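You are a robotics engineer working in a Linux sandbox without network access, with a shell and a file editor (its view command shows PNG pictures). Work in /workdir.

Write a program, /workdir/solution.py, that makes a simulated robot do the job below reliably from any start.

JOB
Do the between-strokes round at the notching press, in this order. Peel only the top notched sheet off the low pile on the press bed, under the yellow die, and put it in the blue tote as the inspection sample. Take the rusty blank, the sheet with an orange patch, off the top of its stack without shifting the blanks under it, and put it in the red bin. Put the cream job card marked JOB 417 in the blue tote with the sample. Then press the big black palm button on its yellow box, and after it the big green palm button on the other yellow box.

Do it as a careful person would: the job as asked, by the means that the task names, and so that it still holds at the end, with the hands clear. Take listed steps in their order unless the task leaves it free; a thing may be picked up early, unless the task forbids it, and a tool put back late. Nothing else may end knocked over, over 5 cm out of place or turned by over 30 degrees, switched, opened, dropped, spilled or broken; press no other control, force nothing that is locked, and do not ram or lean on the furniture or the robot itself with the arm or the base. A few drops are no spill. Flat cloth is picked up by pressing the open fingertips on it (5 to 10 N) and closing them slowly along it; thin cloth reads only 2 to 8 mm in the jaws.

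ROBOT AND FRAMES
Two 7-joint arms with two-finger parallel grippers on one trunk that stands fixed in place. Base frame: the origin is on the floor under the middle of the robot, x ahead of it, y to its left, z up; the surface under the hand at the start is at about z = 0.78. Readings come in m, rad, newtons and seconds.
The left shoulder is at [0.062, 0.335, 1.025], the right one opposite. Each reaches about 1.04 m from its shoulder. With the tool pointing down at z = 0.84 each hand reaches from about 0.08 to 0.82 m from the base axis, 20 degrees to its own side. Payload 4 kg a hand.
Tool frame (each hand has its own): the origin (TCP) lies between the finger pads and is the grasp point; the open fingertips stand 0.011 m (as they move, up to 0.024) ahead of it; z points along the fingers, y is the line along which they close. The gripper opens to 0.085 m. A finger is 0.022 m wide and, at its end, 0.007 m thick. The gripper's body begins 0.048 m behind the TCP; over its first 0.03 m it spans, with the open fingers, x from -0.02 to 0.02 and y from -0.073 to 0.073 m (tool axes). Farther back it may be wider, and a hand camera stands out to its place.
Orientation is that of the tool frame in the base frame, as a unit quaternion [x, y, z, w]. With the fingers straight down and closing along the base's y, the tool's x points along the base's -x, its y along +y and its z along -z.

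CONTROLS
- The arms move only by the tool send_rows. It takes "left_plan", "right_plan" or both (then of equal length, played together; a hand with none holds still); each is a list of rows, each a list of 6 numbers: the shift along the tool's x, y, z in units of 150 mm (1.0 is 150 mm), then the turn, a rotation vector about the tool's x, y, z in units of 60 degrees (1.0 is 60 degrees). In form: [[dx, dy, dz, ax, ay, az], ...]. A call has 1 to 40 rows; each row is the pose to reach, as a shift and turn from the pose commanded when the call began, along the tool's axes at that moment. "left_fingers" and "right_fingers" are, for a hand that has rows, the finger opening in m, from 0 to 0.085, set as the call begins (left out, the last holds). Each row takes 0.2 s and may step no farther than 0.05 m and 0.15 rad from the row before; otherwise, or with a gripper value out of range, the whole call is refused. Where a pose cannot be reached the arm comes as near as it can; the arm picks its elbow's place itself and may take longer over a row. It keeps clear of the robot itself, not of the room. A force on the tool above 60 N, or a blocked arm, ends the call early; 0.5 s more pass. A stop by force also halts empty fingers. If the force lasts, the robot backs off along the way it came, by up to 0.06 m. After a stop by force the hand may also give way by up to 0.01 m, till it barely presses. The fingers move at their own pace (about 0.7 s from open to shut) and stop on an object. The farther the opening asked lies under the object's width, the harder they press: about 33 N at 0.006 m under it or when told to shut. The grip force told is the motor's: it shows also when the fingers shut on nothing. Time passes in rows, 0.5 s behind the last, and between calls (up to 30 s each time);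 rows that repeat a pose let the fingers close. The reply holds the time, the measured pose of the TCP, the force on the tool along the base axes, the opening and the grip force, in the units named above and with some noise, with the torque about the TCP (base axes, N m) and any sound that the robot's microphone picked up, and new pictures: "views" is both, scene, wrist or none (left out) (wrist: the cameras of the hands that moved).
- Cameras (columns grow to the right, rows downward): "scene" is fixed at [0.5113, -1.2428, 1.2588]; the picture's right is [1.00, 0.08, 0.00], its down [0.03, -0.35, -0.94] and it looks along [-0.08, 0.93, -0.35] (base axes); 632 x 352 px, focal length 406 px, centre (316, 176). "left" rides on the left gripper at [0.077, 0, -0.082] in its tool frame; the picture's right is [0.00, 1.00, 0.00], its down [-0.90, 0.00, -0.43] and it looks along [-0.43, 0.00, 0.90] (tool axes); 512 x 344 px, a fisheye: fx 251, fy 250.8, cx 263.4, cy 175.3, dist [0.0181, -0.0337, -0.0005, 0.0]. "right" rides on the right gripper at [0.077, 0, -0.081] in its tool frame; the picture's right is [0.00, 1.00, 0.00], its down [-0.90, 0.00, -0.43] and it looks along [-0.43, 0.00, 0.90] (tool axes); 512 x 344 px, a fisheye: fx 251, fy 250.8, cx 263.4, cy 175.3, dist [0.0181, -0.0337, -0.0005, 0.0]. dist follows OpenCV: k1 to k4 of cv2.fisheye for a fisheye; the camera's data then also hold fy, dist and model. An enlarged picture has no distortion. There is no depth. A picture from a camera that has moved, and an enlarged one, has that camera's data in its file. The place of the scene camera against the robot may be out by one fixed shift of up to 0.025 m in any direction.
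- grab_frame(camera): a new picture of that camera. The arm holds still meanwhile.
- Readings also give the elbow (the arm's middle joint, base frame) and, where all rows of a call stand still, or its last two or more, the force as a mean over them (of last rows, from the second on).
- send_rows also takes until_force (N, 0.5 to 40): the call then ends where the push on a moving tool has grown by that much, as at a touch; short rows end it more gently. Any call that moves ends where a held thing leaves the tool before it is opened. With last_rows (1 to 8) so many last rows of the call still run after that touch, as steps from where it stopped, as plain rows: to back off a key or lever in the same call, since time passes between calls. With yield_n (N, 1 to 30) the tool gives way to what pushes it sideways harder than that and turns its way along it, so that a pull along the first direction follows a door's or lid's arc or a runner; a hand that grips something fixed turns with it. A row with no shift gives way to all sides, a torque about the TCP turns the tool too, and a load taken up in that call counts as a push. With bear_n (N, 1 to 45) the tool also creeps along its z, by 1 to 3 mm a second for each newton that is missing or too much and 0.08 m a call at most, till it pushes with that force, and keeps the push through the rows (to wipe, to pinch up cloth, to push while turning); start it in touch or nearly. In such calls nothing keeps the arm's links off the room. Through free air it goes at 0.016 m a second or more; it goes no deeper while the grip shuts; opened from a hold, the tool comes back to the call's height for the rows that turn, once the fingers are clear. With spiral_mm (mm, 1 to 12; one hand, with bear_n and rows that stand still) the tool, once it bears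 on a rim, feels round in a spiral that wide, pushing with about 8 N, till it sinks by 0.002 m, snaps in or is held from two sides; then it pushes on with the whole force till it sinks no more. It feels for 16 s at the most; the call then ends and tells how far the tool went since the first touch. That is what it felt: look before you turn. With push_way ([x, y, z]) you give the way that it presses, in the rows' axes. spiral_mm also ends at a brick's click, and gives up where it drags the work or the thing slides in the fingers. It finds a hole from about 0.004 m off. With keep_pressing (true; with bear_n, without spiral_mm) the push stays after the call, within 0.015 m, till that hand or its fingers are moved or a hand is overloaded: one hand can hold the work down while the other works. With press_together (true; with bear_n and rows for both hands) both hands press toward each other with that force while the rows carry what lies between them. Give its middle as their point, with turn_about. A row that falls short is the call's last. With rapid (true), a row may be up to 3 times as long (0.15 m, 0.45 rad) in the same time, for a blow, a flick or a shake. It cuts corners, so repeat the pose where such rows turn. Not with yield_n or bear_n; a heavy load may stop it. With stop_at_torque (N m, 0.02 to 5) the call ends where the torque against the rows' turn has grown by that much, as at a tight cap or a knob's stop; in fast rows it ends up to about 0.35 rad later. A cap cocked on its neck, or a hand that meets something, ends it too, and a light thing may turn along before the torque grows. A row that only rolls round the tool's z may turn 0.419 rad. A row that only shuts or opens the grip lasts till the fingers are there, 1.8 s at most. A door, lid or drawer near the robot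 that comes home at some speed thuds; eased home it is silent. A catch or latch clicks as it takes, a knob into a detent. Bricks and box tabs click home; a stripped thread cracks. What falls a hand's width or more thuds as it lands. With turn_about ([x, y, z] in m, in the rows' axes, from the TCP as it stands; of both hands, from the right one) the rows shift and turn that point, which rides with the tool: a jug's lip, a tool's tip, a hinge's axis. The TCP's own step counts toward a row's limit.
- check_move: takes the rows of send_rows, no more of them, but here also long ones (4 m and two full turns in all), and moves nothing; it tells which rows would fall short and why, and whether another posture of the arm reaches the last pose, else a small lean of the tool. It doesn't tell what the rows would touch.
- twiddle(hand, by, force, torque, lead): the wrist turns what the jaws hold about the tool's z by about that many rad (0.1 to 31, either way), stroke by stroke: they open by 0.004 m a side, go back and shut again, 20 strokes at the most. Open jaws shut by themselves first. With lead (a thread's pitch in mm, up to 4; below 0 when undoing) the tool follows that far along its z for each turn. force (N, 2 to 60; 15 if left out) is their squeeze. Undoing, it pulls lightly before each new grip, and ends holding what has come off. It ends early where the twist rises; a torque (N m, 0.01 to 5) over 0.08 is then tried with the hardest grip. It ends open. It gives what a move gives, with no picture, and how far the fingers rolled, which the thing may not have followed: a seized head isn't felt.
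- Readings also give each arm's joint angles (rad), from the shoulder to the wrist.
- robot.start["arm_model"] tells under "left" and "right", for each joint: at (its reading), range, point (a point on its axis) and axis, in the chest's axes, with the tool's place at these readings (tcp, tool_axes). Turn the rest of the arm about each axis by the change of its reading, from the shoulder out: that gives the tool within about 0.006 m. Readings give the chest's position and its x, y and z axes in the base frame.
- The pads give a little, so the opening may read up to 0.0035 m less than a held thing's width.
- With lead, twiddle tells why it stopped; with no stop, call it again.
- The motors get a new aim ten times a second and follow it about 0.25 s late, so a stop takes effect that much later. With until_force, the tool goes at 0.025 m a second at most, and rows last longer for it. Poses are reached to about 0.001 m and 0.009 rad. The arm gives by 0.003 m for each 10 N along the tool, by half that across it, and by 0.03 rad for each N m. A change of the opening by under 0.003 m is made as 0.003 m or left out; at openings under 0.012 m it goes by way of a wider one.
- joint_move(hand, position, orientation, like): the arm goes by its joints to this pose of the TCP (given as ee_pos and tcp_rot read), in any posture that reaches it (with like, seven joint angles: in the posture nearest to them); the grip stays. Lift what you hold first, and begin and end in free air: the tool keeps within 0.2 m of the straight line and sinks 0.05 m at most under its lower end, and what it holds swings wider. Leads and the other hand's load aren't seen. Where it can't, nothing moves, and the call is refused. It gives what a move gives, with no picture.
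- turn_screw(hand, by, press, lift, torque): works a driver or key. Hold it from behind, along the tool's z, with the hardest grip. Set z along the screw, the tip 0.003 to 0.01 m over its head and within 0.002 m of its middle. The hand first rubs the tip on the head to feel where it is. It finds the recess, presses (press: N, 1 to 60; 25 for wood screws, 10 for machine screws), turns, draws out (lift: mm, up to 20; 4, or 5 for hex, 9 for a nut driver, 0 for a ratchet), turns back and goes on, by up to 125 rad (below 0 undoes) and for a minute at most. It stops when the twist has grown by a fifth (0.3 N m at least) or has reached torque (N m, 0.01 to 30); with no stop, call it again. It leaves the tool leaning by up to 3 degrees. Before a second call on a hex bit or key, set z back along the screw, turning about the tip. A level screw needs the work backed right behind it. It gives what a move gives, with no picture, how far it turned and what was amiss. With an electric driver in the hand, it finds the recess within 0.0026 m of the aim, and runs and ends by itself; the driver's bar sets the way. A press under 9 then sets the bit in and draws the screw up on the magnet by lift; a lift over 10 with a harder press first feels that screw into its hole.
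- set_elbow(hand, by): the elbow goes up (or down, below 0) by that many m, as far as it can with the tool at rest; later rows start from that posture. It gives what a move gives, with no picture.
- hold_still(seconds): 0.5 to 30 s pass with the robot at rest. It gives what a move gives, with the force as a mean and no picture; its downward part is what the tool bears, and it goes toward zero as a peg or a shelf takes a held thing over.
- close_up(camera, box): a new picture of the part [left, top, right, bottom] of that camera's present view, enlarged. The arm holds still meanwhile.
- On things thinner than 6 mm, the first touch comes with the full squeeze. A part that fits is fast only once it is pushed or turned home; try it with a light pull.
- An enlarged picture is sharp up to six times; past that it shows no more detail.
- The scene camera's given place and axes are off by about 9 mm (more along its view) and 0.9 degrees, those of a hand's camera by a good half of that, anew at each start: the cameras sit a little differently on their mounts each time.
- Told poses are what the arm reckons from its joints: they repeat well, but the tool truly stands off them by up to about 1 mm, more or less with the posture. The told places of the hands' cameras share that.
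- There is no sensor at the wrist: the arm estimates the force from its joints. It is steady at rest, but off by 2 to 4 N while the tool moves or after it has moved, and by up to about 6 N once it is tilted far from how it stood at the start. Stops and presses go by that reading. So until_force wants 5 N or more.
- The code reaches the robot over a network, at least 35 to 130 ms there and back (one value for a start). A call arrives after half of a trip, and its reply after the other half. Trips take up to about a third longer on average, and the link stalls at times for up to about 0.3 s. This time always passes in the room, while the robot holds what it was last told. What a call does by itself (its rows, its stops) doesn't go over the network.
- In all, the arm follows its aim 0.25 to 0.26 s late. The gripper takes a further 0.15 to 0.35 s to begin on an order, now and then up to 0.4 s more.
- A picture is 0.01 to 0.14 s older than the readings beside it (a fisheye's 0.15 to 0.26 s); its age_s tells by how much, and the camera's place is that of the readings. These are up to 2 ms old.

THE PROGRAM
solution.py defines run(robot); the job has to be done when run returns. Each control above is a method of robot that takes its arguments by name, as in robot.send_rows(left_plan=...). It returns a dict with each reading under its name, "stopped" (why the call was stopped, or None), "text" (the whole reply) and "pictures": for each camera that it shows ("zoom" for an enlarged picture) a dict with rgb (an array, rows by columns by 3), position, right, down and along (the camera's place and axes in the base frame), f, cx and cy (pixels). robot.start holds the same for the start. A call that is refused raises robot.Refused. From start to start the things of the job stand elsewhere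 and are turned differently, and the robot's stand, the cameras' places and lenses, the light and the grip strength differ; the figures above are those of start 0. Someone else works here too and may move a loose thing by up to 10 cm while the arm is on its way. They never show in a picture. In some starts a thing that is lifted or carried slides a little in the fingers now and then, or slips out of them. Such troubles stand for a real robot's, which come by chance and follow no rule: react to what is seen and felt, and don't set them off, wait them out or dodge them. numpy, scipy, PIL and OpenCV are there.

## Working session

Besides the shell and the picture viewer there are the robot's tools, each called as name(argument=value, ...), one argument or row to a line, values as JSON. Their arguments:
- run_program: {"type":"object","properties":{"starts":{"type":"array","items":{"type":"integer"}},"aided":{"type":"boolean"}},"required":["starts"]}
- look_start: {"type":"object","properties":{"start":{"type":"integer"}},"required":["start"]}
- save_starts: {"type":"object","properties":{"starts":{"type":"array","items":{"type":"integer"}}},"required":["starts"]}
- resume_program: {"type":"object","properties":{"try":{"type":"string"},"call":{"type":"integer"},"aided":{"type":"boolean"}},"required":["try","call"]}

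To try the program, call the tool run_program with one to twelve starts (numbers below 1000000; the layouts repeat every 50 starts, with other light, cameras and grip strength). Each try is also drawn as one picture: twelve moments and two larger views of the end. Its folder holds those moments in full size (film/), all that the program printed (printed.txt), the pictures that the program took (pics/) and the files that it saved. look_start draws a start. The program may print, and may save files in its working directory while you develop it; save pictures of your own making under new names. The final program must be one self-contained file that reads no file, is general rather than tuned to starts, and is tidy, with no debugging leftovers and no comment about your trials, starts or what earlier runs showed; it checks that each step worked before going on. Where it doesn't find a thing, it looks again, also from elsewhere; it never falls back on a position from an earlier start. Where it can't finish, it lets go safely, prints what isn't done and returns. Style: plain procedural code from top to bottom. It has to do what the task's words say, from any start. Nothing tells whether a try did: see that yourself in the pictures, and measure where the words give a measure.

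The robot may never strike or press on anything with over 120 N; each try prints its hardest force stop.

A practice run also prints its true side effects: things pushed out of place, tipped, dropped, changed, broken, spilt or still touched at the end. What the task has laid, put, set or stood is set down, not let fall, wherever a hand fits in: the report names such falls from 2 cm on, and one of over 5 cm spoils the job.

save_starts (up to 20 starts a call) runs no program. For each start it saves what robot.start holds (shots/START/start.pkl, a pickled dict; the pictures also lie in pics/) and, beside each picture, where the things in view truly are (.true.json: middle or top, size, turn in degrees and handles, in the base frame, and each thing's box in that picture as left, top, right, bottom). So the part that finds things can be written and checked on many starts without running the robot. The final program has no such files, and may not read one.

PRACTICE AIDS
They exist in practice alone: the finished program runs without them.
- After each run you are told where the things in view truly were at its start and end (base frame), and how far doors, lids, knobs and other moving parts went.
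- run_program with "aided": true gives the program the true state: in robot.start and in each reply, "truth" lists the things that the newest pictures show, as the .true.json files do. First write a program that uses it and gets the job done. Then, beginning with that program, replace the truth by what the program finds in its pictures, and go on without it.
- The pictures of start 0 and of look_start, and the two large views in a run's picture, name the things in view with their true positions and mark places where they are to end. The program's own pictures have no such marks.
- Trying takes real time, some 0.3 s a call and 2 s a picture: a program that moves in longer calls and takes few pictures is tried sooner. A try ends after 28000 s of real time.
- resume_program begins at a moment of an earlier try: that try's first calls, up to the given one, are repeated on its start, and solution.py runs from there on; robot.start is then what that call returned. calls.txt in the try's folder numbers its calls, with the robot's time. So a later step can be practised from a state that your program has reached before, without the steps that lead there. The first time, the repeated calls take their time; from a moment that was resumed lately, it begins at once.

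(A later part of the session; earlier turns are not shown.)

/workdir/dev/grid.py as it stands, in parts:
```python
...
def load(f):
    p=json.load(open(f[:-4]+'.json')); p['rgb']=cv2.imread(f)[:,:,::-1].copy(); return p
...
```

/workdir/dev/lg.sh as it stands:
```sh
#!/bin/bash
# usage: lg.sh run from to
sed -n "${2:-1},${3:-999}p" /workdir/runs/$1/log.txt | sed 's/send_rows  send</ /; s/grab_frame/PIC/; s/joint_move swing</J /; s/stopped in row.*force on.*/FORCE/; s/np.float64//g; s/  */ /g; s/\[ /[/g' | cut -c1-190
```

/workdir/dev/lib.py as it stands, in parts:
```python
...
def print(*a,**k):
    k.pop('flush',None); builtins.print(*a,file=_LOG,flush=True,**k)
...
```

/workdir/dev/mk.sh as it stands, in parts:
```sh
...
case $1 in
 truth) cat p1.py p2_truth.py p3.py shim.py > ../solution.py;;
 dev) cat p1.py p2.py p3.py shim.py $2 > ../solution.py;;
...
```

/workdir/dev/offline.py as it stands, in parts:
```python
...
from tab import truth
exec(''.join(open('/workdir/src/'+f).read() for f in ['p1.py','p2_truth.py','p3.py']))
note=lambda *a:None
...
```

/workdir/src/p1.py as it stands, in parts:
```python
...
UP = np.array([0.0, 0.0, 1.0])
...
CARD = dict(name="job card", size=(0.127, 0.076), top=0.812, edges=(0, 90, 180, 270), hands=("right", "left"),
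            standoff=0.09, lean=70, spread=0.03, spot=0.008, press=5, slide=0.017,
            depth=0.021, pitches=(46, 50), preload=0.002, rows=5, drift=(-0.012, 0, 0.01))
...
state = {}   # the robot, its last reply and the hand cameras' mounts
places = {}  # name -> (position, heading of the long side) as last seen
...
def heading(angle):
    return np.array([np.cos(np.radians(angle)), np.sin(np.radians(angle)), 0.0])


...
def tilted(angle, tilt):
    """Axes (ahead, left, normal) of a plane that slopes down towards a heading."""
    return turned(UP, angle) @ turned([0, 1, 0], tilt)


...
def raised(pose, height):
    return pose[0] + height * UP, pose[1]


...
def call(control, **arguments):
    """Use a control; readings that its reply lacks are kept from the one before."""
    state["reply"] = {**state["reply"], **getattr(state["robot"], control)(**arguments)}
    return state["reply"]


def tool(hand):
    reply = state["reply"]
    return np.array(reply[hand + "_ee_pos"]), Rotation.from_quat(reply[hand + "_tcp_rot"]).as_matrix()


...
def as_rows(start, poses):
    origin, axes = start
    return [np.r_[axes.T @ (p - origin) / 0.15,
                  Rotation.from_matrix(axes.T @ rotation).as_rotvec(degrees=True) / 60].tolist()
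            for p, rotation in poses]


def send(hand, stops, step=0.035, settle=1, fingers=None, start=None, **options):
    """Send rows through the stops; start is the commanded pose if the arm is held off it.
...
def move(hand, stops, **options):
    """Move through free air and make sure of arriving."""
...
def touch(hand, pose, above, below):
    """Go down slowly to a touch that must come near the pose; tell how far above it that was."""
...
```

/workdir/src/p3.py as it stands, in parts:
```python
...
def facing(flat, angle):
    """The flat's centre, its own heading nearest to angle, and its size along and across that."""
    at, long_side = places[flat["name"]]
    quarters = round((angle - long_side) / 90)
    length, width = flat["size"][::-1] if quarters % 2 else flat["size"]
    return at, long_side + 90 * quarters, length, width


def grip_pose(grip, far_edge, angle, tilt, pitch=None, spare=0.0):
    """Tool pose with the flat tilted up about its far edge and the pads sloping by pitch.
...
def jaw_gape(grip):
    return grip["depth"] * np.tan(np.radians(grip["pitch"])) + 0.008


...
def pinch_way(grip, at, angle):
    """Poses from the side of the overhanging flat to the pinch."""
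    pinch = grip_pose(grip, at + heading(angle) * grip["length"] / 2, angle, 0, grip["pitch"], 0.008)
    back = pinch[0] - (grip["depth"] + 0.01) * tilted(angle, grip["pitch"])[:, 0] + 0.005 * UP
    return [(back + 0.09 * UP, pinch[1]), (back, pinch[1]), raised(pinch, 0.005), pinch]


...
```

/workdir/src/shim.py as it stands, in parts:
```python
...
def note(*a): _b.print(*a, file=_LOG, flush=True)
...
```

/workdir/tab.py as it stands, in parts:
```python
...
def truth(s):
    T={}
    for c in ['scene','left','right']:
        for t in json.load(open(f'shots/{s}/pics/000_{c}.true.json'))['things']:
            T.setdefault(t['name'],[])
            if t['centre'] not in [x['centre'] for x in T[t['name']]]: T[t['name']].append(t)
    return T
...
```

```bash
cd /workdir && cat > dev/blk.py <<'EOF'
import json,glob,re,sys
for d in sorted(glob.glob('/workdir/runs/%s*'%sys.argv[1])):
    try: T=json.load(open(d+'/truth.json'))
    except: continue
    b=[(int(k),t['centre'],t['yaw']) for k,v in T.items() for t in v['truth'] if t['name']=='sanding block']
    g=[l for l in open(d+'/log.txt') if l.startswith('GRIP') and "'depth': 0.02" in l]
    if b and g: print(d[-12:],[round((b[-1][1][i]-b[0][1][i])*1000) for i in range(3)],b[-1][2]-b[0][2],b[-1][0],re.sub("'|np.float64","",g[0])[5:130])
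EOF
python3 dev/blk.py 025; python3 dev/blk.py 019; dev/lg.sh 025_start108 | sed -n '/GRIP.*0.076/,/PUT/p'
```

```text
025_start108 [-1, -3, 0] -20.0 122 {angle: 180.0, length: 0.076, width: 0.127, depth: 0.021, pitch: 46, roll: -1, skew: 0, offset: 0.01905, hand: right} [(4.99)
025_start111 [0, 0, 0] 0.0 98 {angle: 180.0, length: 0.076, width: 0.127, depth: 0.021, pitch: 46, roll: 1, skew: 0, offset: 0.0, hand: right} [(7.05)]

025_start116 [0, -1, 0] 3.0 109 {angle: 180.0, length: 0.076, width: 0.127, depth: 0.021, pitch: 46, roll: -1, skew: 0, offset: 0.0, hand: right} [(3.75), (3
025_start124 [-1, -6, 0] -1.0 125 {angle: 90.0, length: 0.127, width: 0.076, depth: 0.021, pitch: 46, roll: -1, skew: 0, offset: 0.0, hand: right} [(3.47), (4.
025_start127 [-40, 0, 0] -6.0 124 {angle: 180.0, length: 0.076, width: 0.127, depth: 0.021, pitch: 46, roll: -1, skew: -20, offset: 0.0, hand: right} [(3.63), 
025_start128 [-1, -11, 0] 1.0 120 {angle: 90.0, length: 0.127, width: 0.076, depth: 0.021, pitch: 50, roll: -1, skew: -20, offset: 0.0, hand: right} [(3.59), (
025_start133 [4, -1, 0] -1.0 109 {angle: 0.0, length: 0.076, width: 0.127, depth: 0.021, pitch: 50, roll: 1, skew: 0, offset: 0.0, hand: right} [(4.05), (4.18
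025_start138 [0, 0, 0] 0.0 100 {angle: 90.0, length: 0.127, width: 0.076, depth: 0.021, pitch: 50, roll: -1, skew: 0, offset: 0.0, hand: right} [(3.55), (3.
025_start142 [-1, -7, 0] 0.0 125 {angle: 90.0, length: 0.127, width: 0.076, depth: 0.021, pitch: 46, roll: -1, skew: 0, offset: 0.0, hand: right} [(3.61)]

025_start149 [5, -1, 0] 0.0 110 {angle: 180.0, length: 0.076, width: 0.127, depth: 0.021, pitch: 46, roll: -1, skew: 0, offset: 0.0, hand: right} [(3.65), (4
/019_start52 [0, 0, 0] 0.0 68 {angle: 180.0, length: 0.076, width: 0.127, depth: 0.021, pitch: 46, roll: -1, skew: 0, offset: 0.0, hand: right} [(5.45), (5
/019_start66 [-42, 2, 0] -1.0 109 {angle: 180.0, length: 0.076, width: 0.127, depth: 0.021, pitch: 46, roll: 1, skew: 20, offset: 0.0, hand: left} [(4.69), (5.
/019_start68 [5, -1, 0] 0.0 135 {angle: 180.0, length: 0.076, width: 0.127, depth: 0.021, pitch: 46, roll: -1, skew: 0, offset: 0.0, hand: right} [(3.93), (5
/019_start70 [0, -8, 0] 0.0 124 {angle: 90.0, length: 0.127, width: 0.076, depth: 0.021, pitch: 46, roll: -1, skew: 0, offset: 0.0, hand: right} [(2.74), (2.
/019_start99 [0, 0, 0] 0.0 41 {angle: 180.0, length: 0.076, width: 0.127, depth: 0.021, pitch: 46, roll: -1, skew: 0, offset: 0.0, hand: right} [(4.96), (5
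GRIP {'angle': 180.0, 'length': 0.076, 'width': 0.127, 'depth': 0.021, 'pitch': 46, 'roll': -1, 'skew': 0, 'offset': 0.01905, 'hand': 'right'} [(4.99), (5.52), (7.39)]
 76 190.4 l joint_move joints_to<swing<travel [0.4198 0.52 1.17 ] F [-0.3 -1.1 0.2] w 0.0161 0.1 [-0.5 0.1 0.1 1.4 -0.1 1.5 0.6] 
 77 198.2 r joint_move joints_to<swing<travel [0.3899 -0.2617 1.1304] F [1.4 -1.8 0.3] w 0.0161 0.1 [0.1 -0.1 -0.1 1.7 -0. 1.3 3. ] 
 78 200.2 r move<take [0.3893 -0.2628 0.922 ] F [-0.2 0.5 -0.2] w 0.0299 0.0 
 79 200.2 r PIC find_flat<take [0.3893 -0.2628 0.922 ] F [-0.2 0.5 -0.2] w 0.0299 0.0 
 80 202.4 r move<slide_out [0.2902 -0.2617 0.8473] F [0.3 1.3 1.5] w 0.0299 0.1 
 81 204.5 r touch<slide_out [0.2899 -0.2621 0.8381] F [-0.3 0.7 1.4] w 0.0299 0.1 the force on the tool change
 82 205.7 r slide_out<take [0.2899 -0.2621 0.8379] F [-0.8 0.5 6.4] w 0.0299 0.0 
 83 207.9 r slide_out<take [0.3095 -0.2626 0.8381] F [-3.5 0.3 5.5] w 0.0299 0.1 
 84 209.0 r slide_out<take [0.3103 -0.262 0.862 ] F [-1.4 0.6 -1.2] w 0.0299 0.1 
 85 210.4 r move<take [0.3899 -0.2623 0.922 ] F [-1.7 1. 0.1] w 0.0299 0.1 
 86 210.4 r PIC find_flat<take [0.3899 -0.2623 0.922 ] F [-1.7 1. 0.1] w 0.0299 0.1 
 TRUE job card [0.318, -0.262, 0.811] -90.0 tilt 0
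MOVED job card (array([0.3 , -0.262, 0.812]), -90.0) [0.318 -0.262 0.812] -90.0
 87 215.3 r move<pinch_up [0.3743 -0.2809 0.8455] F [-1. 0.7 0. ] w 0.0299 0.1 
 88 216.7 r move<pinch_up [0.3535 -0.2809 0.825 ] F [-1.3 1. 0.2] w 0.0299 0.0 
 89 218.6 r touch<pinch_up [0.354 -0.281 0.8182] F [-0.8 1.9 1.1] w 0.0299 0.1 the force on the tool change
 90 219.8 r pinch_up<take [0.3533 -0.2813 0.8175] F [0. 1.9 2.8] w 0.0304 1.5 
 91 221.4 r pinch_up<take [0.3518 -0.2815 0.8224] F [-0.3 1.6 16.4] w 0.0177 45.0 
 92 223.2 r pinch_up<take [0.347 -0.2818 0.8792] F [-0.3 1.2 -0.8] w 0.0023 38.9 
 HELD job card [0.018 0. 0.041]
 93 224.4 r move<take [0.3467 -0.2814 0.9293] F [-1.1 1.7 -0.5] w 0.0023 38.8 
 HELD job card [0.018 -0. 0.041]
 94 227.5 r move<rise [0.3463 -0.2815 1.1292] F [0.8 -1.4 0.2] w 0.0023 38.6 
 HELD job card [0.018 0. 0.041]
PUT 0 62 True [(2.11), (2.41), (2.57), (2.73), (2.78), (3.01), (3.16), (3.25), (3.64), (3.65), (3.71), (3.83), (3.95), (4.19), (4.21), (4.39)]
```

```bash
cd /workdir && dev/lg.sh 025_start127 | sed -n '/GRIP.*0.076/,/PUT/p' | grep -E "PIC|MOVED|GRIP" ; dev/lg.sh 025_start128 | sed -n '/GRIP.*0.076/,/PUT/p' | grep -E "PIC|MOVED|GRIP"; cat > src/t3.py <<'EOF'
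CASES={127:((0.318,0.039),dict(angle=180.0,length=0.076,width=0.127,depth=0.021,pitch=46,roll=-1,skew=-20,offset=0.0)),
 128:((0.35,-0.338),dict(angle=90.0,length=0.127,width=0.076,depth=0.021,pitch=50,roll=-1,skew=-20,offset=0.0)),
 108:((0.318,-0.262),dict(angle=180.0,length=0.076,width=0.127,depth=0.021,pitch=46,roll=-1,skew=0,offset=0.019))}
def run(robot):
    state.update(robot=robot, reply=robot.start, mounts={})
    hand="right"; flat=CARD
    t=[t for t in robot.start["truth"] if t["name"]=="job card"][0]
    xy,grip=min(CASES.values(),key=lambda c:np.linalg.norm(np.subtract(c[0],t["centre"][:2])))
    places["job card"]=(np.array([*xy,0.812]),-90)
    def show():
        note("      ",[(t["name"][:4],t["centre"],t["yaw"],t["tilt"]) for t in state["reply"]["truth"] if t["name"] in ("job card","sanding block")])
    at, angle, length, _ = facing(flat, grip["angle"])
    way = pinch_way(grip, at, angle)
    G=jaw_gape(grip); p=grip["pitch"]
    move(hand, [raised(tool(hand), 0.04)] + way[:2], fingers=G)
    move(hand, way[2:3], step=0.01)
    sink = touch(hand, way[3], 0.003, 0.007); show(); note(sink)
    far=at+heading(angle)*length/2
    def lifted(tilt,G,back=0): return grip_pose(grip,far-back*heading(angle),angle,tilt,p,grip["depth"]*np.tan(np.radians(p-tilt))-G)
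    VARIANT
    move(hand,[raised(tool(hand),0.02),raised(tool(hand),0.05)]); show()
EOF
cat > /tmp/v.py <<'EOF'
import sys
v=sys.stdin.read().strip().replace('\n','\n    ')
src=''.join(open('/workdir/src/'+f).read() for f in ['p1.py','p2_truth.py','p3.py','shim.py','t3.py'])
open('/workdir/solution.py','w').write(src.replace('VARIANT',v))
EOF
python3 /tmp/v.py <<'EOF'
for a,b in ((0,15),(15,30),(30,p)):
    send(hand,[lifted(t,G) for t in np.linspace(a,b,3)],settle=0); show()
send(hand,[lifted(p,0)],fingers=0,settle=2); show()
EOF
```

```text
GRIP {'angle': 180.0, 'length': 0.076, 'width': 0.127, 'depth': 0.021, 'pitch': 46, 'roll': -1, 'skew': -20, 'offset': 0.0, 'hand': 'right'} [(3.63), (3.96), (4.68), (5.09)]
 95 211.6 r PIC find_flat<take [0.3894 0.0389 0.922 ] F [-1.1 -0.3 -0.1] w 0.03 0.0 
102 221.6 r PIC find_flat<take [0.3901 0.0385 0.9217] F [-0.8 -0.3 -0.5] w 0.03 0.0 
MOVED job card (array([0.3 , 0.039, 0.812]), -90.0) [0.318 0.039 0.812] -90.0
GRIP {'angle': 90.0, 'length': 0.127, 'width': 0.076, 'depth': 0.021, 'pitch': 50, 'roll': -1, 'skew': -20, 'offset': 0.0, 'hand': 'right'} [(3.59), (6.61)]
 79 194.9 r PIC find_flat<take [0.3492 -0.4083 0.9217] F [-2.6 -0.8 1.5] w 0.03 0.2 
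 86 205.6 r PIC find_flat<take [0.3502 -0.4088 0.9219] F [-2. 0.9 0.8] w 0.03 0.1 
MOVED job card (array([0.35 , -0.319, 0.812]), -90.0) [0.35 -0.338 0.812] -90.0
```

resume_program(
  try="025_start127",
  call=101,
  aided=true,
)

```text
start 127: the program ran to its end; ended at 236 s after 8 calls; force stops 0; side effects: none; picture: runs/027_start127/film.png
truly, at the start (base frame, m): notched sheet middle [0.819, -0.203, 0.787], turned -77.0 degrees; dispatch tote middle [0.344, -0.24, 0.84], turned -106.0 degrees; rusty blank middle [0.702, 0.234, 0.88], turned -90.0 degrees; reject bin middle [0.29, 0.331, 0.842], turned 0.0 degrees; job card middle [0.3, 0.039, 0.811], turned -90.0 degrees; black palm button middle [0.535, -0.02, 0.849], slid to -0.0 (shut 0.0, open 0.006); green palm button middle [0.535, -0.4, 0.849], slid to -0.0 (shut 0.0, open 0.006); counter reset button middle [0.515, 0.155, 0.852], slid to -0.0 (shut 0.0, open 0.005); mode selector middle [0.53, 0.25, 0.854], turned to 0.0 degrees (shut 0.0, open 60.0); stop button middle [0.52, 0.315, 0.852], slid to -0.0 (shut 0.0, open 0.005); sanding block middle [0.3, 0.039, 0.795], turned -90.0 degrees; start button middle [0.52, 0.365, 0.852], slid to -0.0 (shut 0.0, open 0.005); steel blank middle [0.702, 0.234, 0.879], turned -91.0 degrees; steel blank middle [0.702, 0.234, 0.879], turned -91.0 degrees; steel blank middle [0.702, 0.234, 0.878], turned -91.0 degrees; steel blank middle [0.703, 0.234, 0.877], turned -91.0 degrees
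truly, at the end (base frame, m): notched sheet middle [0.365, -0.244, 0.784], turned -106.0 degrees; dispatch tote middle [0.344, -0.24, 0.84], turned -106.0 degrees; rusty blank middle [0.286, 0.33, 0.784], turned 90.0 degrees; reject bin middle [0.29, 0.331, 0.843], turned 0.0 degrees; job card middle [0.28, 0.038, 0.811], turned -96.0 degrees; black palm button middle [0.535, -0.02, 0.849], slid to -0.0 (shut 0.0, open 0.006); green palm button middle [0.535, -0.4, 0.849], slid to -0.0 (shut 0.0, open 0.006); sanding block middle [0.3, 0.039, 0.795], turned -90.0 degrees; counter reset button middle [0.515, 0.155, 0.852], slid to -0.0 (shut 0.0, open 0.005); mode selector middle [0.53, 0.25, 0.854], turned to 0.0 degrees (shut 0.0, open 60.0); emergency stop knob middle [0.535, 0.43, 0.869], slid to 0.0 (shut 0.0, open 0.008); stop button middle [0.52, 0.315, 0.852], slid to -0.0 (shut 0.0, open 0.005); start button middle [0.52, 0.365, 0.852], slid to -0.0 (shut 0.0, open 0.005); marker pen middle [0.35, 0.65, 0.789], turned -82.0 degrees; steel blank middle [0.701, 0.233, 0.879], turned -91.0 degrees; steel blank middle [0.702, 0.233, 0.878], turned -91.0 degrees
truly, parts that move: black palm button slides from 0 (shut) to 6 (open) mm: -0 at the start, -0 to -0 on the way, -0 at the end; green palm button slides from 0 (shut) to 6 (open) mm: -0 at the start, -0 to -0 on the way, -0 at the end; counter reset button slides from 0 (shut) to 5 (open) mm: -0 at the start, -0 to -0 on the way, -0 at the end; mode selector turns from 0 (shut) to 60 (open) degrees: 0 at the start, 0 to 0 on the way, 0 at the end; stop button slides from 0 (shut) to 5 (open) mm: -0 at the start, -0 to -0 on the way, -0 at the end; start button slides from 0 (shut) to 5 (open) mm: -0 at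 the start, -0 to -0 on the way, -0 at the end; emergency stop knob slides from 0 (shut) to 8 (open) mm: 0 at the start, 0 to 0 on the way, 0 at the end; mains isolator turns from 0 (shut) to 90 (open) degrees: 90 at the start, 90 to 90 on the way, 90 at the end
```

```bash
cd /workdir && dev/lg.sh $(ls runs | tail -1) | grep -v HELD
```

```text
 1 226.6 r move [0.3758 0.0347 0.8481] F [-2.1 0.4 -0.5] w 0.03 0.0 
 2 228.2 r move [0.3554 0.0354 0.826 ] F [-3.4 0.5 0. ] w 0.03 0.1 
 3 230.1 r touch [0.3555 0.0346 0.8195] F [-2.9 0.7 1.4] w 0.03 0.9 the force on the tool change
 [('job ', [0.318, 0.039, 0.811], -90.0, 0), ('sand', [0.3, 0.039, 0.795], -90.0, 0)]
-0.001271811236162046
 4 231.3 r send_rows send [0.3464 0.0354 0.8462] F [-2.4 0.4 0.1] w 0.03 0.2 
 [('job ', [0.315, 0.039, 0.819], -90.0, 14), ('sand', [0.3, 0.039, 0.795], -90.0, 0)]
 5 232.5 r send_rows send [0.339 0.0339 0.8639] F [-1.5 0.9 -0.4] w 0.03 0.1 
 [('job ', [0.308, 0.039, 0.826], -90.0, 26), ('sand', [0.3, 0.039, 0.795], -90.0, 0)]
 6 233.7 r send_rows send [0.3262 0.0346 0.8812] F [-2.2 1.3 0.3] w 0.03 0.1 
 [('job ', [0.28, 0.038, 0.811], -96.0, 0), ('sand', [0.3, 0.039, 0.795], -90.0, 0)]
 7 234.8 r send_rows send [0.3369 0.0354 0.8704] F [-3.5 1.8 -0.3] w 0.0 24.0 
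 [('job ', [0.28, 0.038, 0.811], -96.0, 0), ('sand', [0.3, 0.039, 0.795], -90.0, 0)]
 8 236.2 r move [0.3364 0.0351 0.921 ] F [-2. 2.2 0. ] w 0.0 24.2 
 [('job ', [0.28, 0.038, 0.811], -96.0, 0), ('sand', [0.3, 0.039, 0.795], -90.0, 0)]
```

```bash
cd /workdir && python3 /tmp/v.py <<'EOF'
d=grip["depth"]; gape=lambda t: d*np.tan(np.radians(p-t))
G=gape(0)+0.003
send(hand,[lifted(0,G)],fingers=G,settle=2); show()
send(hand,[lifted(t,G) for t in (6,12,18)],settle=0); show()
G=gape(18)+0.002
send(hand,[lifted(18,G)],fingers=G,settle=2); show()
send(hand,[lifted(t,G) for t in (23,28)],settle=0); show()
send(hand,[lifted(t,0.004,0.003) for t in (34,40,p)],fingers=0,settle=2); show()
EOF
```

```text
(no output)
```

resume_program(
  try="025_start127",
  call=101,
  aided=true,
)

```text
start 127: the program ran to its end; ended at 238 s after 10 calls; force stops 0; side effects: job card is still touched; picture: runs/028_start127/film.png
truly, at the start (base frame, m): notched sheet middle [0.819, -0.203, 0.787], turned -77.0 degrees; dispatch tote middle [0.344, -0.24, 0.84], turned -106.0 degrees; rusty blank middle [0.702, 0.234, 0.88], turned -90.0 degrees; reject bin middle [0.29, 0.331, 0.842], turned 0.0 degrees; job card middle [0.3, 0.039, 0.811], turned -90.0 degrees; black palm button middle [0.535, -0.02, 0.849], slid to -0.0 (shut 0.0, open 0.006); green palm button middle [0.535, -0.4, 0.849], slid to -0.0 (shut 0.0, open 0.006); counter reset button middle [0.515, 0.155, 0.852], slid to -0.0 (shut 0.0, open 0.005); mode selector middle [0.53, 0.25, 0.854], turned to 0.0 degrees (shut 0.0, open 60.0); stop button middle [0.52, 0.315, 0.852], slid to -0.0 (shut 0.0, open 0.005); sanding block middle [0.3, 0.039, 0.795], turned -90.0 degrees; start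 button middle [0.52, 0.365, 0.852], slid to -0.0 (shut 0.0, open 0.005); steel blank middle [0.702, 0.234, 0.879], turned -91.0 degrees; steel blank middle [0.702, 0.234, 0.879], turned -91.0 degrees; steel blank middle [0.702, 0.234, 0.878], turned -91.0 degrees; steel blank middle [0.703, 0.234, 0.877], turned -91.0 degrees
truly, at the end (base frame, m): notched sheet middle [0.365, -0.244, 0.784], turned -106.0 degrees; dispatch tote middle [0.344, -0.24, 0.84], turned -106.0 degrees; rusty blank middle [0.286, 0.33, 0.784], turned 90.0 degrees; reject bin middle [0.29, 0.331, 0.843], turned 0.0 degrees; job card middle [0.296, 0.04, 0.882], turned -89.0 degrees; black palm button middle [0.535, -0.02, 0.849], slid to -0.0 (shut 0.0, open 0.006); green palm button middle [0.535, -0.4, 0.849], slid to -0.0 (shut 0.0, open 0.006); sanding block middle [0.299, 0.038, 0.795], turned -91.0 degrees; counter reset button middle [0.515, 0.155, 0.852], slid to -0.0 (shut 0.0, open 0.005); mode selector middle [0.53, 0.25, 0.854], turned to 0.0 degrees (shut 0.0, open 60.0); emergency stop knob middle [0.535, 0.43, 0.869], slid to 0.0 (shut 0.0, open 0.008); stop button middle [0.52, 0.315, 0.852], slid to -0.0 (shut 0.0, open 0.005); start button middle [0.52, 0.365, 0.852], slid to -0.0 (shut 0.0, open 0.005); marker pen middle [0.35, 0.65, 0.789], turned -82.0 degrees; steel blank middle [0.701, 0.233, 0.879], turned -91.0 degrees; steel blank middle [0.702, 0.233, 0.878], turned -91.0 degrees
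truly, parts that move: black palm button slides from 0 (shut) to 6 (open) mm: -0 at the start, -0 to -0 on the way, -0 at the end; green palm button slides from 0 (shut) to 6 (open) mm: -0 at the start, -0 to -0 on the way, -0 at the end; counter reset button slides from 0 (shut) to 5 (open) mm: -0 at the start, -0 to -0 on the way, -0 at the end; mode selector turns from 0 (shut) to 60 (open) degrees: 0 at the start, 0 to 0 on the way, 0 at the end; stop button slides from 0 (shut) to 5 (open) mm: -0 at the start, -0 to -0 on the way, -0 at the end; start button slides from 0 (shut) to 5 (open) mm: -0 at the start, -0 to -0 on the way, -0 at the end; emergency stop knob slides from 0 (shut) to 8 (open) mm: 0 at the start, 0 to 0 on the way, 0 at the end
```

```bash
cd /workdir && dev/lg.sh $(ls runs | tail -1) | tail -n +5
```

```text
-0.001271811236162046
 4 231.3 r send_rows send [0.3504 0.035 0.8241] F [-2.8 1. -0.7] w 0.0251 0.2 
 [('job ', [0.318, 0.039, 0.811], -91.0, 0), ('sand', [0.3, 0.039, 0.795], -90.0, 0)]
 5 232.5 r send_rows send [0.3473 0.0344 0.8491] F [-1.9 1.1 -0.5] w 0.0251 0.0 
 [('job ', [0.314, 0.039, 0.821], -90.0, 17), ('sand', [0.3, 0.039, 0.795], -90.0, 0)]
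 6 233.7 r send_rows send [0.3523 0.0344 0.8431] F [-2.2 1.9 0. ] w 0.0132 0.1 
 [('job ', [0.31, 0.039, 0.818], -90.0, 13), ('sand', [0.3, 0.039, 0.795], -90.0, 0)]
 7 234.6 r send_rows send [0.3465 0.035 0.8569] F [-3.1 1.7 -0.6] w 0.0132 0.1 
 [('job ', [0.306, 0.04, 0.824], -90.0, 23), ('sand', [0.3, 0.039, 0.795], -90.0, 0)]
 8 236.2 r send_rows send [0.338 0.0353 0.871 ] F [-2.5 1.5 -0.8] w 0.0019 22.5 
 HELD job card [-0.015 -0.005 0.054]
 [('job ', [0.296, 0.04, 0.834], -89.0, 37), ('sand', [0.299, 0.038, 0.795], -91.0, 0)]
 9 237.4 r move [0.338 0.035 0.9226] F [-3.1 1.7 0. ] w 0.0019 22.9 
 HELD job card [-0.015 -0.004 0.054]
 10 238.4 r move [0.3379 0.0351 0.9202] F [-2.5 1.8 -0.5] w 0.0019 23.1 
 HELD job card [-0.015 -0.004 0.055]
 [('job ', [0.296, 0.04, 0.882], -89.0, 37), ('sand', [0.299, 0.038, 0.795], -91.0, 0)]
```

```bash
cd /workdir && python3 /tmp/v.py <<'EOF'
sink-=0.002
pressed = raised(way[3], sink)
send(hand, [pressed], settle=2); show()
send(hand, [pressed], start=pressed, fingers=0, settle=2); show()
last=pressed
drift = tilted(angle, 0) @ flat["drift"]
for share in np.arange(1, 6) / 5:
    pose=grip_pose(grip, far + share * drift + (1 - share) * sink * UP, angle, p * share, p)
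    send(hand,[pose],start=last,settle=0); last=pose; show()
EOF
```

```text
(no output)
```

resume_program(
  try="025_start127",
  call=101,
  aided=true,
)

```text
start 127: the program ran to its end; ended at 238 s after 11 calls; force stops 0; side effects: job card is still touched; picture: runs/029_start127/film.png
truly, at the start (base frame, m): notched sheet middle [0.819, -0.203, 0.787], turned -77.0 degrees; dispatch tote middle [0.344, -0.24, 0.84], turned -106.0 degrees; rusty blank middle [0.702, 0.234, 0.88], turned -90.0 degrees; reject bin middle [0.29, 0.331, 0.842], turned 0.0 degrees; job card middle [0.3, 0.039, 0.811], turned -90.0 degrees; black palm button middle [0.535, -0.02, 0.849], slid to -0.0 (shut 0.0, open 0.006); green palm button middle [0.535, -0.4, 0.849], slid to -0.0 (shut 0.0, open 0.006); counter reset button middle [0.515, 0.155, 0.852], slid to -0.0 (shut 0.0, open 0.005); mode selector middle [0.53, 0.25, 0.854], turned to 0.0 degrees (shut 0.0, open 60.0); stop button middle [0.52, 0.315, 0.852], slid to -0.0 (shut 0.0, open 0.005); sanding block middle [0.3, 0.039, 0.795], turned -90.0 degrees; start button middle [0.52, 0.365, 0.852], slid to -0.0 (shut 0.0, open 0.005); steel blank middle [0.702, 0.234, 0.879], turned -91.0 degrees; steel blank middle [0.702, 0.234, 0.879], turned -91.0 degrees; steel blank middle [0.702, 0.234, 0.878], turned -91.0 degrees; steel blank middle [0.703, 0.234, 0.877], turned -91.0 degrees
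truly, at the end (base frame, m): notched sheet middle [0.365, -0.244, 0.784], turned -106.0 degrees; dispatch tote middle [0.344, -0.24, 0.84], turned -106.0 degrees; rusty blank middle [0.286, 0.33, 0.784], turned 90.0 degrees; reject bin middle [0.29, 0.331, 0.843], turned 0.0 degrees; job card middle [0.319, 0.04, 0.899], turned -91.0 degrees; black palm button middle [0.535, -0.02, 0.849], slid to -0.0 (shut 0.0, open 0.006); green palm button middle [0.535, -0.4, 0.849], slid to -0.0 (shut 0.0, open 0.006); sanding block middle [0.261, 0.039, 0.795], turned -95.0 degrees; counter reset button middle [0.515, 0.155, 0.852], slid to -0.0 (shut 0.0, open 0.005); mode selector middle [0.53, 0.25, 0.854], turned to 0.0 degrees (shut 0.0, open 60.0); emergency stop knob middle [0.535, 0.43, 0.869], slid to 0.0 (shut 0.0, open 0.008); stop button middle [0.52, 0.315, 0.852], slid to -0.0 (shut 0.0, open 0.005); start button middle [0.52, 0.365, 0.852], slid to -0.0 (shut 0.0, open 0.005); marker pen middle [0.35, 0.65, 0.789], turned -82.0 degrees; steel blank middle [0.701, 0.233, 0.879], turned -91.0 degrees; steel blank middle [0.702, 0.233, 0.879], turned -91.0 degrees
truly, parts that move: black palm button slides from 0 (shut) to 6 (open) mm: -0 at the start, -0 to -0 on the way, -0 at the end; green palm button slides from 0 (shut) to 6 (open) mm: -0 at the start, -0 to -0 on the way, -0 at the end; counter reset button slides from 0 (shut) to 5 (open) mm: -0 at the start, -0 to -0 on the way, -0 at the end; mode selector turns from 0 (shut) to 60 (open) degrees: 0 at the start, 0 to 0 on the way, 0 at the end; stop button slides from 0 (shut) to 5 (open) mm: -0 at the start, -0 to -0 on the way, -0 at the end; start button slides from 0 (shut) to 5 (open) mm: -0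 at the start, -0 to -0 on the way, -0 at the end; emergency stop knob slides from 0 (shut) to 8 (open) mm: 0 at the start, 0 to 0 on the way, 0 at the end
```

```bash
cd /workdir && dev/lg.sh $(ls runs | tail -1) | tail -n +5; dev/lg.sh 025_start127 | sed -n '/^102 /,/PUT/p'
```

```text
-0.001271811236162046
 4 231.2 r send_rows send [0.3551 0.0349 0.8193] F [-0.8 1.6 3.7] w 0.0305 1.9 
 [('job ', [0.317, 0.039, 0.811], -90.0, 0), ('sand', [0.3, 0.039, 0.795], -90.0, 0)]
 5 232.8 r send_rows send [0.3534 0.0351 0.8234] F [-2.8 2.4 12.5] w 0.0181 29.8 
 [('job ', [0.318, 0.039, 0.811], -90.0, 0), ('sand', [0.3, 0.039, 0.795], -90.0, 0)]
 6 233.5 r send_rows send [0.3536 0.0352 0.8367] F [-3.6 1.9 8.2] w 0.0116 30.2 
 [('job ', [0.317, 0.039, 0.818], -90.0, 13), ('sand', [0.3, 0.039, 0.795], -89.0, 0)]
 7 234.3 r send_rows send [0.3563 0.0334 0.8443] F [-3.8 1.1 -2.9] w 0.0024 24.5 
 HELD job card [-0.009 0.001 0.042]
 [('job ', [0.327, 0.039, 0.813], -91.0, 46), ('sand', [0.261, 0.039, 0.795], -95.0, 0)]
 8 235.1 r send_rows send [0.3552 0.0344 0.858 ] F [-3.2 0.8 -2.2] w 0.0024 24.0 
 HELD job card [-0.01 0.001 0.043]
 [('job ', [0.326, 0.04, 0.826], -91.0, 46), ('sand', [0.261, 0.039, 0.795], -95.0, 0)]
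 9 235.9 r send_rows send [0.3521 0.0349 0.8701] F [-2.4 1.6 -1. ] w 0.0024 23.8 
 HELD job card [-0.01 0.001 0.042]
 [('job ', [0.323, 0.04, 0.838], -91.0, 46), ('sand', [0.261, 0.039, 0.795], -95.0, 0)]
 10 236.7 r send_rows send [0.3479 0.0341 0.8806] F [-3.7 0.9 -1.7] w 0.0024 24.1 
 HELD job card [-0.01 0.001 0.042]
 [('job ', [0.319, 0.039, 0.849], -91.0, 46), ('sand', [0.261, 0.039, 0.795], -95.0, 0)]
 11 237.8 r move [0.3484 0.0346 0.9307] F [-2.1 1.4 -1. ] w 0.0024 24.0 
 HELD job card [-0.01 0.001 0.042]
 [('job ', [0.319, 0.04, 0.899], -91.0, 46), ('sand', [0.261, 0.039, 0.795], -95.0, 0)]
102 221.6 r PIC find_flat<take [0.3901 0.0385 0.9217] F [-0.8 -0.3 -0.5] w 0.03 0.0 
 TRUE job card [0.318, 0.039, 0.811] -90.0 tilt 0
MOVED job card (array([0.3 , 0.039, 0.812]), -90.0) [0.318 0.039 0.812] -90.0
103 226.7 r move<pinch_up [0.3763 0.0354 0.8482] F [-2.8 0.5 0.1] w 0.03 0.1 
104 228.2 r move<pinch_up [0.3553 0.0347 0.8254] F [-3.4 0.5 0.1] w 0.03 0.0 
105 230.0 r touch<pinch_up [0.3554 0.0348 0.8197] F [-2.3 0.3 1.2] w 0.03 0.5 the force on the tool change
106 231.2 r pinch_up<take [0.3549 0.035 0.8194] F [-1.9 0.4 3.4] w 0.0305 0.9 
107 232.8 r pinch_up<take [0.3536 0.0355 0.8236] F [-1.9 1.8 11.6] w 0.0181 30.6 
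108 234.5 r pinch_up<take [0.3479 0.0352 0.88 ] F [-3.7 1.7 0.1] w 0.0024 23.8 
 HELD job card [-0.01 0.001 0.042]
109 235.8 r move<take [0.3481 0.0348 0.9303] F [-1.8 1.6 -1. ] w 0.0024 23.1 
 HELD job card [-0.01 0.001 0.042]
110 238.6 r move<rise [0.3482 0.0349 1.1304] F [0.3 0.5 -0.7] w 0.0024 23.8 
 HELD job card [-0.009 0.001 0.043]
PUT 3 62 True [(1.87), (2.66), (3.33), (3.52), (3.8), (4.46), (4.58), (4.62), (4.73), (5.02), (5.04), (5.52), (8.36)]
```

```bash
cd /workdir && python3 /tmp/v.py <<'EOF'
sink-=0.002
pressed = raised(way[3], sink)
send(hand, [pressed], settle=2); show()
send(hand, [pressed], start=pressed, fingers=grip["depth"]*np.tan(np.radians(p))-0.004, settle=2); show()
last=pressed
drift = tilted(angle, 0) @ flat["drift"]*0.5
for share in np.arange(1, 5) / 4:
    pose=grip_pose(grip, far + share * drift + (1 - share) * sink * UP, angle, p * share, p)
    send(hand,[pose],start=last,step=0.01,settle=0,fingers=max(0,grip["depth"]*np.tan(np.radians(p*(1-share)))-0.004)); last=pose; show()
EOF
```

```text
(no output)
```

resume_program(
  try="025_start127",
  call=101,
  aided=true,
)

```text
start 127: the program ran to its end; ended at 240 s after 10 calls; force stops 0; side effects: job card is still touched; picture: runs/030_start127/film.png
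truly, at the start (base frame, m): notched sheet middle [0.819, -0.203, 0.787], turned -77.0 degrees; dispatch tote middle [0.344, -0.24, 0.84], turned -106.0 degrees; rusty blank middle [0.702, 0.234, 0.88], turned -90.0 degrees; reject bin middle [0.29, 0.331, 0.842], turned 0.0 degrees; job card middle [0.3, 0.039, 0.811], turned -90.0 degrees; black palm button middle [0.535, -0.02, 0.849], slid to -0.0 (shut 0.0, open 0.006); green palm button middle [0.535, -0.4, 0.849], slid to -0.0 (shut 0.0, open 0.006); counter reset button middle [0.515, 0.155, 0.852], slid to -0.0 (shut 0.0, open 0.005); mode selector middle [0.53, 0.25, 0.854], turned to 0.0 degrees (shut 0.0, open 60.0); stop button middle [0.52, 0.315, 0.852], slid to -0.0 (shut 0.0, open 0.005); sanding block middle [0.3, 0.039, 0.795], turned -90.0 degrees; start button middle [0.52, 0.365, 0.852], slid to -0.0 (shut 0.0, open 0.005); steel blank middle [0.702, 0.234, 0.879], turned -91.0 degrees; steel blank middle [0.702, 0.234, 0.879], turned -91.0 degrees; steel blank middle [0.702, 0.234, 0.878], turned -91.0 degrees; steel blank middle [0.703, 0.234, 0.877], turned -91.0 degrees
truly, at the end (base frame, m): notched sheet middle [0.365, -0.244, 0.784], turned -106.0 degrees; dispatch tote middle [0.344, -0.24, 0.84], turned -106.0 degrees; rusty blank middle [0.286, 0.33, 0.784], turned 90.0 degrees; reject bin middle [0.29, 0.331, 0.843], turned 0.0 degrees; job card middle [0.322, 0.039, 0.902], turned -90.0 degrees; black palm button middle [0.535, -0.02, 0.849], slid to -0.0 (shut 0.0, open 0.006); green palm button middle [0.535, -0.4, 0.849], slid to -0.0 (shut 0.0, open 0.006); sanding block middle [0.27, 0.036, 0.795], turned -91.0 degrees; counter reset button middle [0.515, 0.155,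 0.852], slid to -0.0 (shut 0.0, open 0.005); mode selector middle [0.53, 0.25, 0.854], turned to 0.0 degrees (shut 0.0, open 60.0); emergency stop knob middle [0.535, 0.43, 0.869], slid to 0.0 (shut 0.0, open 0.008); stop button middle [0.52, 0.315, 0.852], slid to -0.0 (shut 0.0, open 0.005); start button middle [0.52, 0.365, 0.852], slid to -0.0 (shut 0.0, open 0.005); marker pen middle [0.35, 0.65, 0.789], turned -82.0 degrees; steel blank middle [0.701, 0.233, 0.879], turned -91.0 degrees; steel blank middle [0.702, 0.233, 0.878], turned -91.0 degrees
truly, parts that move: black palm button slides from 0 (shut) to 6 (open) mm: -0 at the start, -0 to -0 on the way, -0 at the end; green palm button slides from 0 (shut) to 6 (open) mm: -0 at the start, -0 to -0 on the way, -0 at the end; counter reset button slides from 0 (shut) to 5 (open) mm: -0 at the start, -0 to -0 on the way, -0 at the end; mode selector turns from 0 (shut) to 60 (open) degrees: 0 at the start, 0 to 0 on the way, 0 at the end; stop button slides from 0 (shut) to 5 (open) mm: -0 at the start, -0 to -0 on the way, -0 at the end; start button slides from 0 (shut) to 5 (open) mm: -0 at the start, -0 to -0 on the way, -0 at the end; emergency stop knob slides from 0 (shut) to 8 (open) mm: 0 at the start, 0 to 0 on the way, 0 at the end
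```

```bash
cd /workdir && dev/lg.sh $(ls runs | tail -1) | tail -n +5
```

```text
-0.001371811236162035
 4 231.3 r send_rows send [0.3551 0.0351 0.819 ] F [-2.7 1.4 3.1] w 0.0305 2.2 
 [('job ', [0.318, 0.039, 0.811], -90.0, 0), ('sand', [0.3, 0.039, 0.795], -90.0, 0)]
 5 232.9 r send_rows send [0.354 0.0352 0.8227] F [-4.1 0.4 10.2] w 0.0205 7.0 
 [('job ', [0.32, 0.039, 0.811], -90.0, 2), ('sand', [0.301, 0.039, 0.796], -90.0, 2)]
 6 233.8 r send_rows send [0.3542 0.0348 0.835 ] F [-3.6 1.7 2.2] w 0.0132 8.0 
 [('job ', [0.318, 0.039, 0.817], -90.0, 11), ('sand', [0.3, 0.039, 0.795], -90.0, 0)]
 7 235.6 r send_rows send [0.3539 0.0348 0.8498] F [-3. 1. -2.] w 0.0024 5.7 
 HELD job card [-0.006 0.001 0.031]
 [('job ', [0.333, 0.04, 0.827], -90.0, 47), ('sand', [0.27, 0.036, 0.795], -91.0, 0)]
 8 237.3 r send_rows send [0.3496 0.0343 0.8626] F [-2.9 1.9 -0.5] w 0.0024 5.1 
 HELD job card [-0.006 0.001 0.03 ]
 [('job ', [0.329, 0.039, 0.84], -90.0, 47), ('sand', [0.27, 0.036, 0.795], -91.0, 0)]
 9 238.3 r send_rows send [0.3425 0.0337 0.8753] F [-2. 1.4 -1. ] w 0.0024 4.9 
 HELD job card [-0.006 0.001 0.03 ]
 [('job ', [0.322, 0.039, 0.853], -90.0, 47), ('sand', [0.27, 0.036, 0.795], -91.0, 0)]
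 10 239.5 r move [0.3428 0.0341 0.925 ] F [-1.9 1.3 -0.7] w 0.0024 5.2 
 HELD job card [-0.006 0.001 0.031]
 [('job ', [0.322, 0.039, 0.902], -90.0, 47), ('sand', [0.27, 0.036, 0.795], -91.0, 0)]
```

```bash
cd /workdir && python3 /tmp/v.py <<'EOF'
sink-=0.002
pressed = raised(way[3], sink)
send(hand, [pressed], settle=2)
send(hand, [pressed], start=pressed, fingers=0, settle=2); show()
end=grip_pose(grip, far - 0.02*heading(angle) + 0.02*UP, angle, p, p)
call("send_rows",right_plan=as_rows(pressed,[end,end]),rapid=True); show()
EOF
```

```text
(no output)
```

resume_program(
  try="025_start127",
  call=101,
  aided=true,
)

```text
start 127: the program ran to its end; ended at 235 s after 7 calls; force stops 0; side effects: job card is still touched; picture: runs/031_start127/film.png
truly, at the start (base frame, m): notched sheet middle [0.819, -0.203, 0.787], turned -77.0 degrees; dispatch tote middle [0.344, -0.24, 0.84], turned -106.0 degrees; rusty blank middle [0.702, 0.234, 0.88], turned -90.0 degrees; reject bin middle [0.29, 0.331, 0.842], turned 0.0 degrees; job card middle [0.3, 0.039, 0.811], turned -90.0 degrees; black palm button middle [0.535, -0.02, 0.849], slid to -0.0 (shut 0.0, open 0.006); green palm button middle [0.535, -0.4, 0.849], slid to -0.0 (shut 0.0, open 0.006); counter reset button middle [0.515, 0.155, 0.852], slid to -0.0 (shut 0.0, open 0.005); mode selector middle [0.53, 0.25, 0.854], turned to 0.0 degrees (shut 0.0, open 60.0); stop button middle [0.52, 0.315, 0.852], slid to -0.0 (shut 0.0, open 0.005); sanding block middle [0.3, 0.039, 0.795], turned -90.0 degrees; start button middle [0.52, 0.365, 0.852], slid to -0.0 (shut 0.0, open 0.005); steel blank middle [0.702, 0.234, 0.879], turned -91.0 degrees; steel blank middle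 [0.702, 0.234, 0.879], turned -91.0 degrees; steel blank middle [0.702, 0.234, 0.878], turned -91.0 degrees; steel blank middle [0.703, 0.234, 0.877], turned -91.0 degrees
truly, at the end (base frame, m): notched sheet middle [0.365, -0.244, 0.784], turned -106.0 degrees; dispatch tote middle [0.344, -0.24, 0.84], turned -106.0 degrees; rusty blank middle [0.286, 0.33, 0.784], turned 90.0 degrees; reject bin middle [0.29, 0.331, 0.843], turned 0.0 degrees; job card middle [0.328, 0.039, 0.909], turned -90.0 degrees; black palm button middle [0.535, -0.02, 0.849], slid to -0.0 (shut 0.0, open 0.006); green palm button middle [0.535, -0.4, 0.849], slid to -0.0 (shut 0.0, open 0.006); sanding block middle [0.3, 0.038, 0.795], turned -90.0 degrees; counter reset button middle [0.515, 0.155, 0.852], slid to -0.0 (shut 0.0, open 0.005); mode selector middle [0.53, 0.25, 0.854], turned to 0.0 degrees (shut 0.0, open 60.0); emergency stop knob middle [0.535, 0.43, 0.869], slid to 0.0 (shut 0.0, open 0.008); stop button middle [0.52, 0.315, 0.852], slid to -0.0 (shut 0.0, open 0.005); start button middle [0.52, 0.365, 0.852], slid to -0.0 (shut 0.0, open 0.005); steel blank middle [0.701, 0.233, 0.879], turned -91.0 degrees; steel blank middle [0.702, 0.233, 0.879], turned -91.0 degrees; steel blank middle [0.702, 0.233, 0.878], turned -91.0 degrees
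truly, parts that move: black palm button slides from 0 (shut) to 6 (open) mm: -0 at the start, -0 to -0 on the way, -0 at the end; green palm button slides from 0 (shut) to 6 (open) mm: -0 at the start, -0 to -0 on the way, -0 at the end; counter reset button slides from 0 (shut) to 5 (open) mm: -0 at the start, -0 to -0 on the way, -0 at the end; mode selector turns from 0 (shut) to 60 (open) degrees: 0 at the start, 0 to 0 on the way, 0 at the end; stop button slides from 0 (shut) to 5 (open) mm: -0 at the start, -0 to -0 on the way, -0 at the end; start button slides from 0 (shut) to 5 (open) mm: -0 at the start, -0 to -0 on the way, -0 at the end; emergency stop knob slides from 0 (shut) to 8 (open) mm: 0 at the start, 0 to 0 on the way, 0 at the end
```

```bash
cd /workdir && dev/lg.sh $(ls runs | tail -1) | tail -n +5
```

```text
-0.001371811236162035
 4 231.3 r send_rows send [0.3554 0.0348 0.8193] F [-2.1 -0.1 3.4] w 0.0305 2.3 
 5 232.9 r send_rows send [0.3536 0.0354 0.8235] F [-2.8 0.7 12.8] w 0.0184 29.6 
 [('job ', [0.318, 0.04, 0.811], -90.0, 0), ('sand', [0.3, 0.039, 0.795], -90.0, 0)]
 6 233.8 r send_rows [0.3567 0.0348 0.8904] F [-2.4 1.1 -0.1] w 0.0024 23.6 
 HELD job card [-0.011 0.001 0.041]
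 [('job ', [0.328, 0.039, 0.859], -90.0, 46), ('sand', [0.3, 0.038, 0.795], -90.0, 0)]
 7 235.0 r move [0.3566 0.0345 0.9405] F [-2.2 1.4 -1.4] w 0.0024 24.5 
 HELD job card [-0.01 0.001 0.041]
 [('job ', [0.328, 0.039, 0.909], -90.0, 46), ('sand', [0.3, 0.038, 0.795], -90.0, 0)]
```

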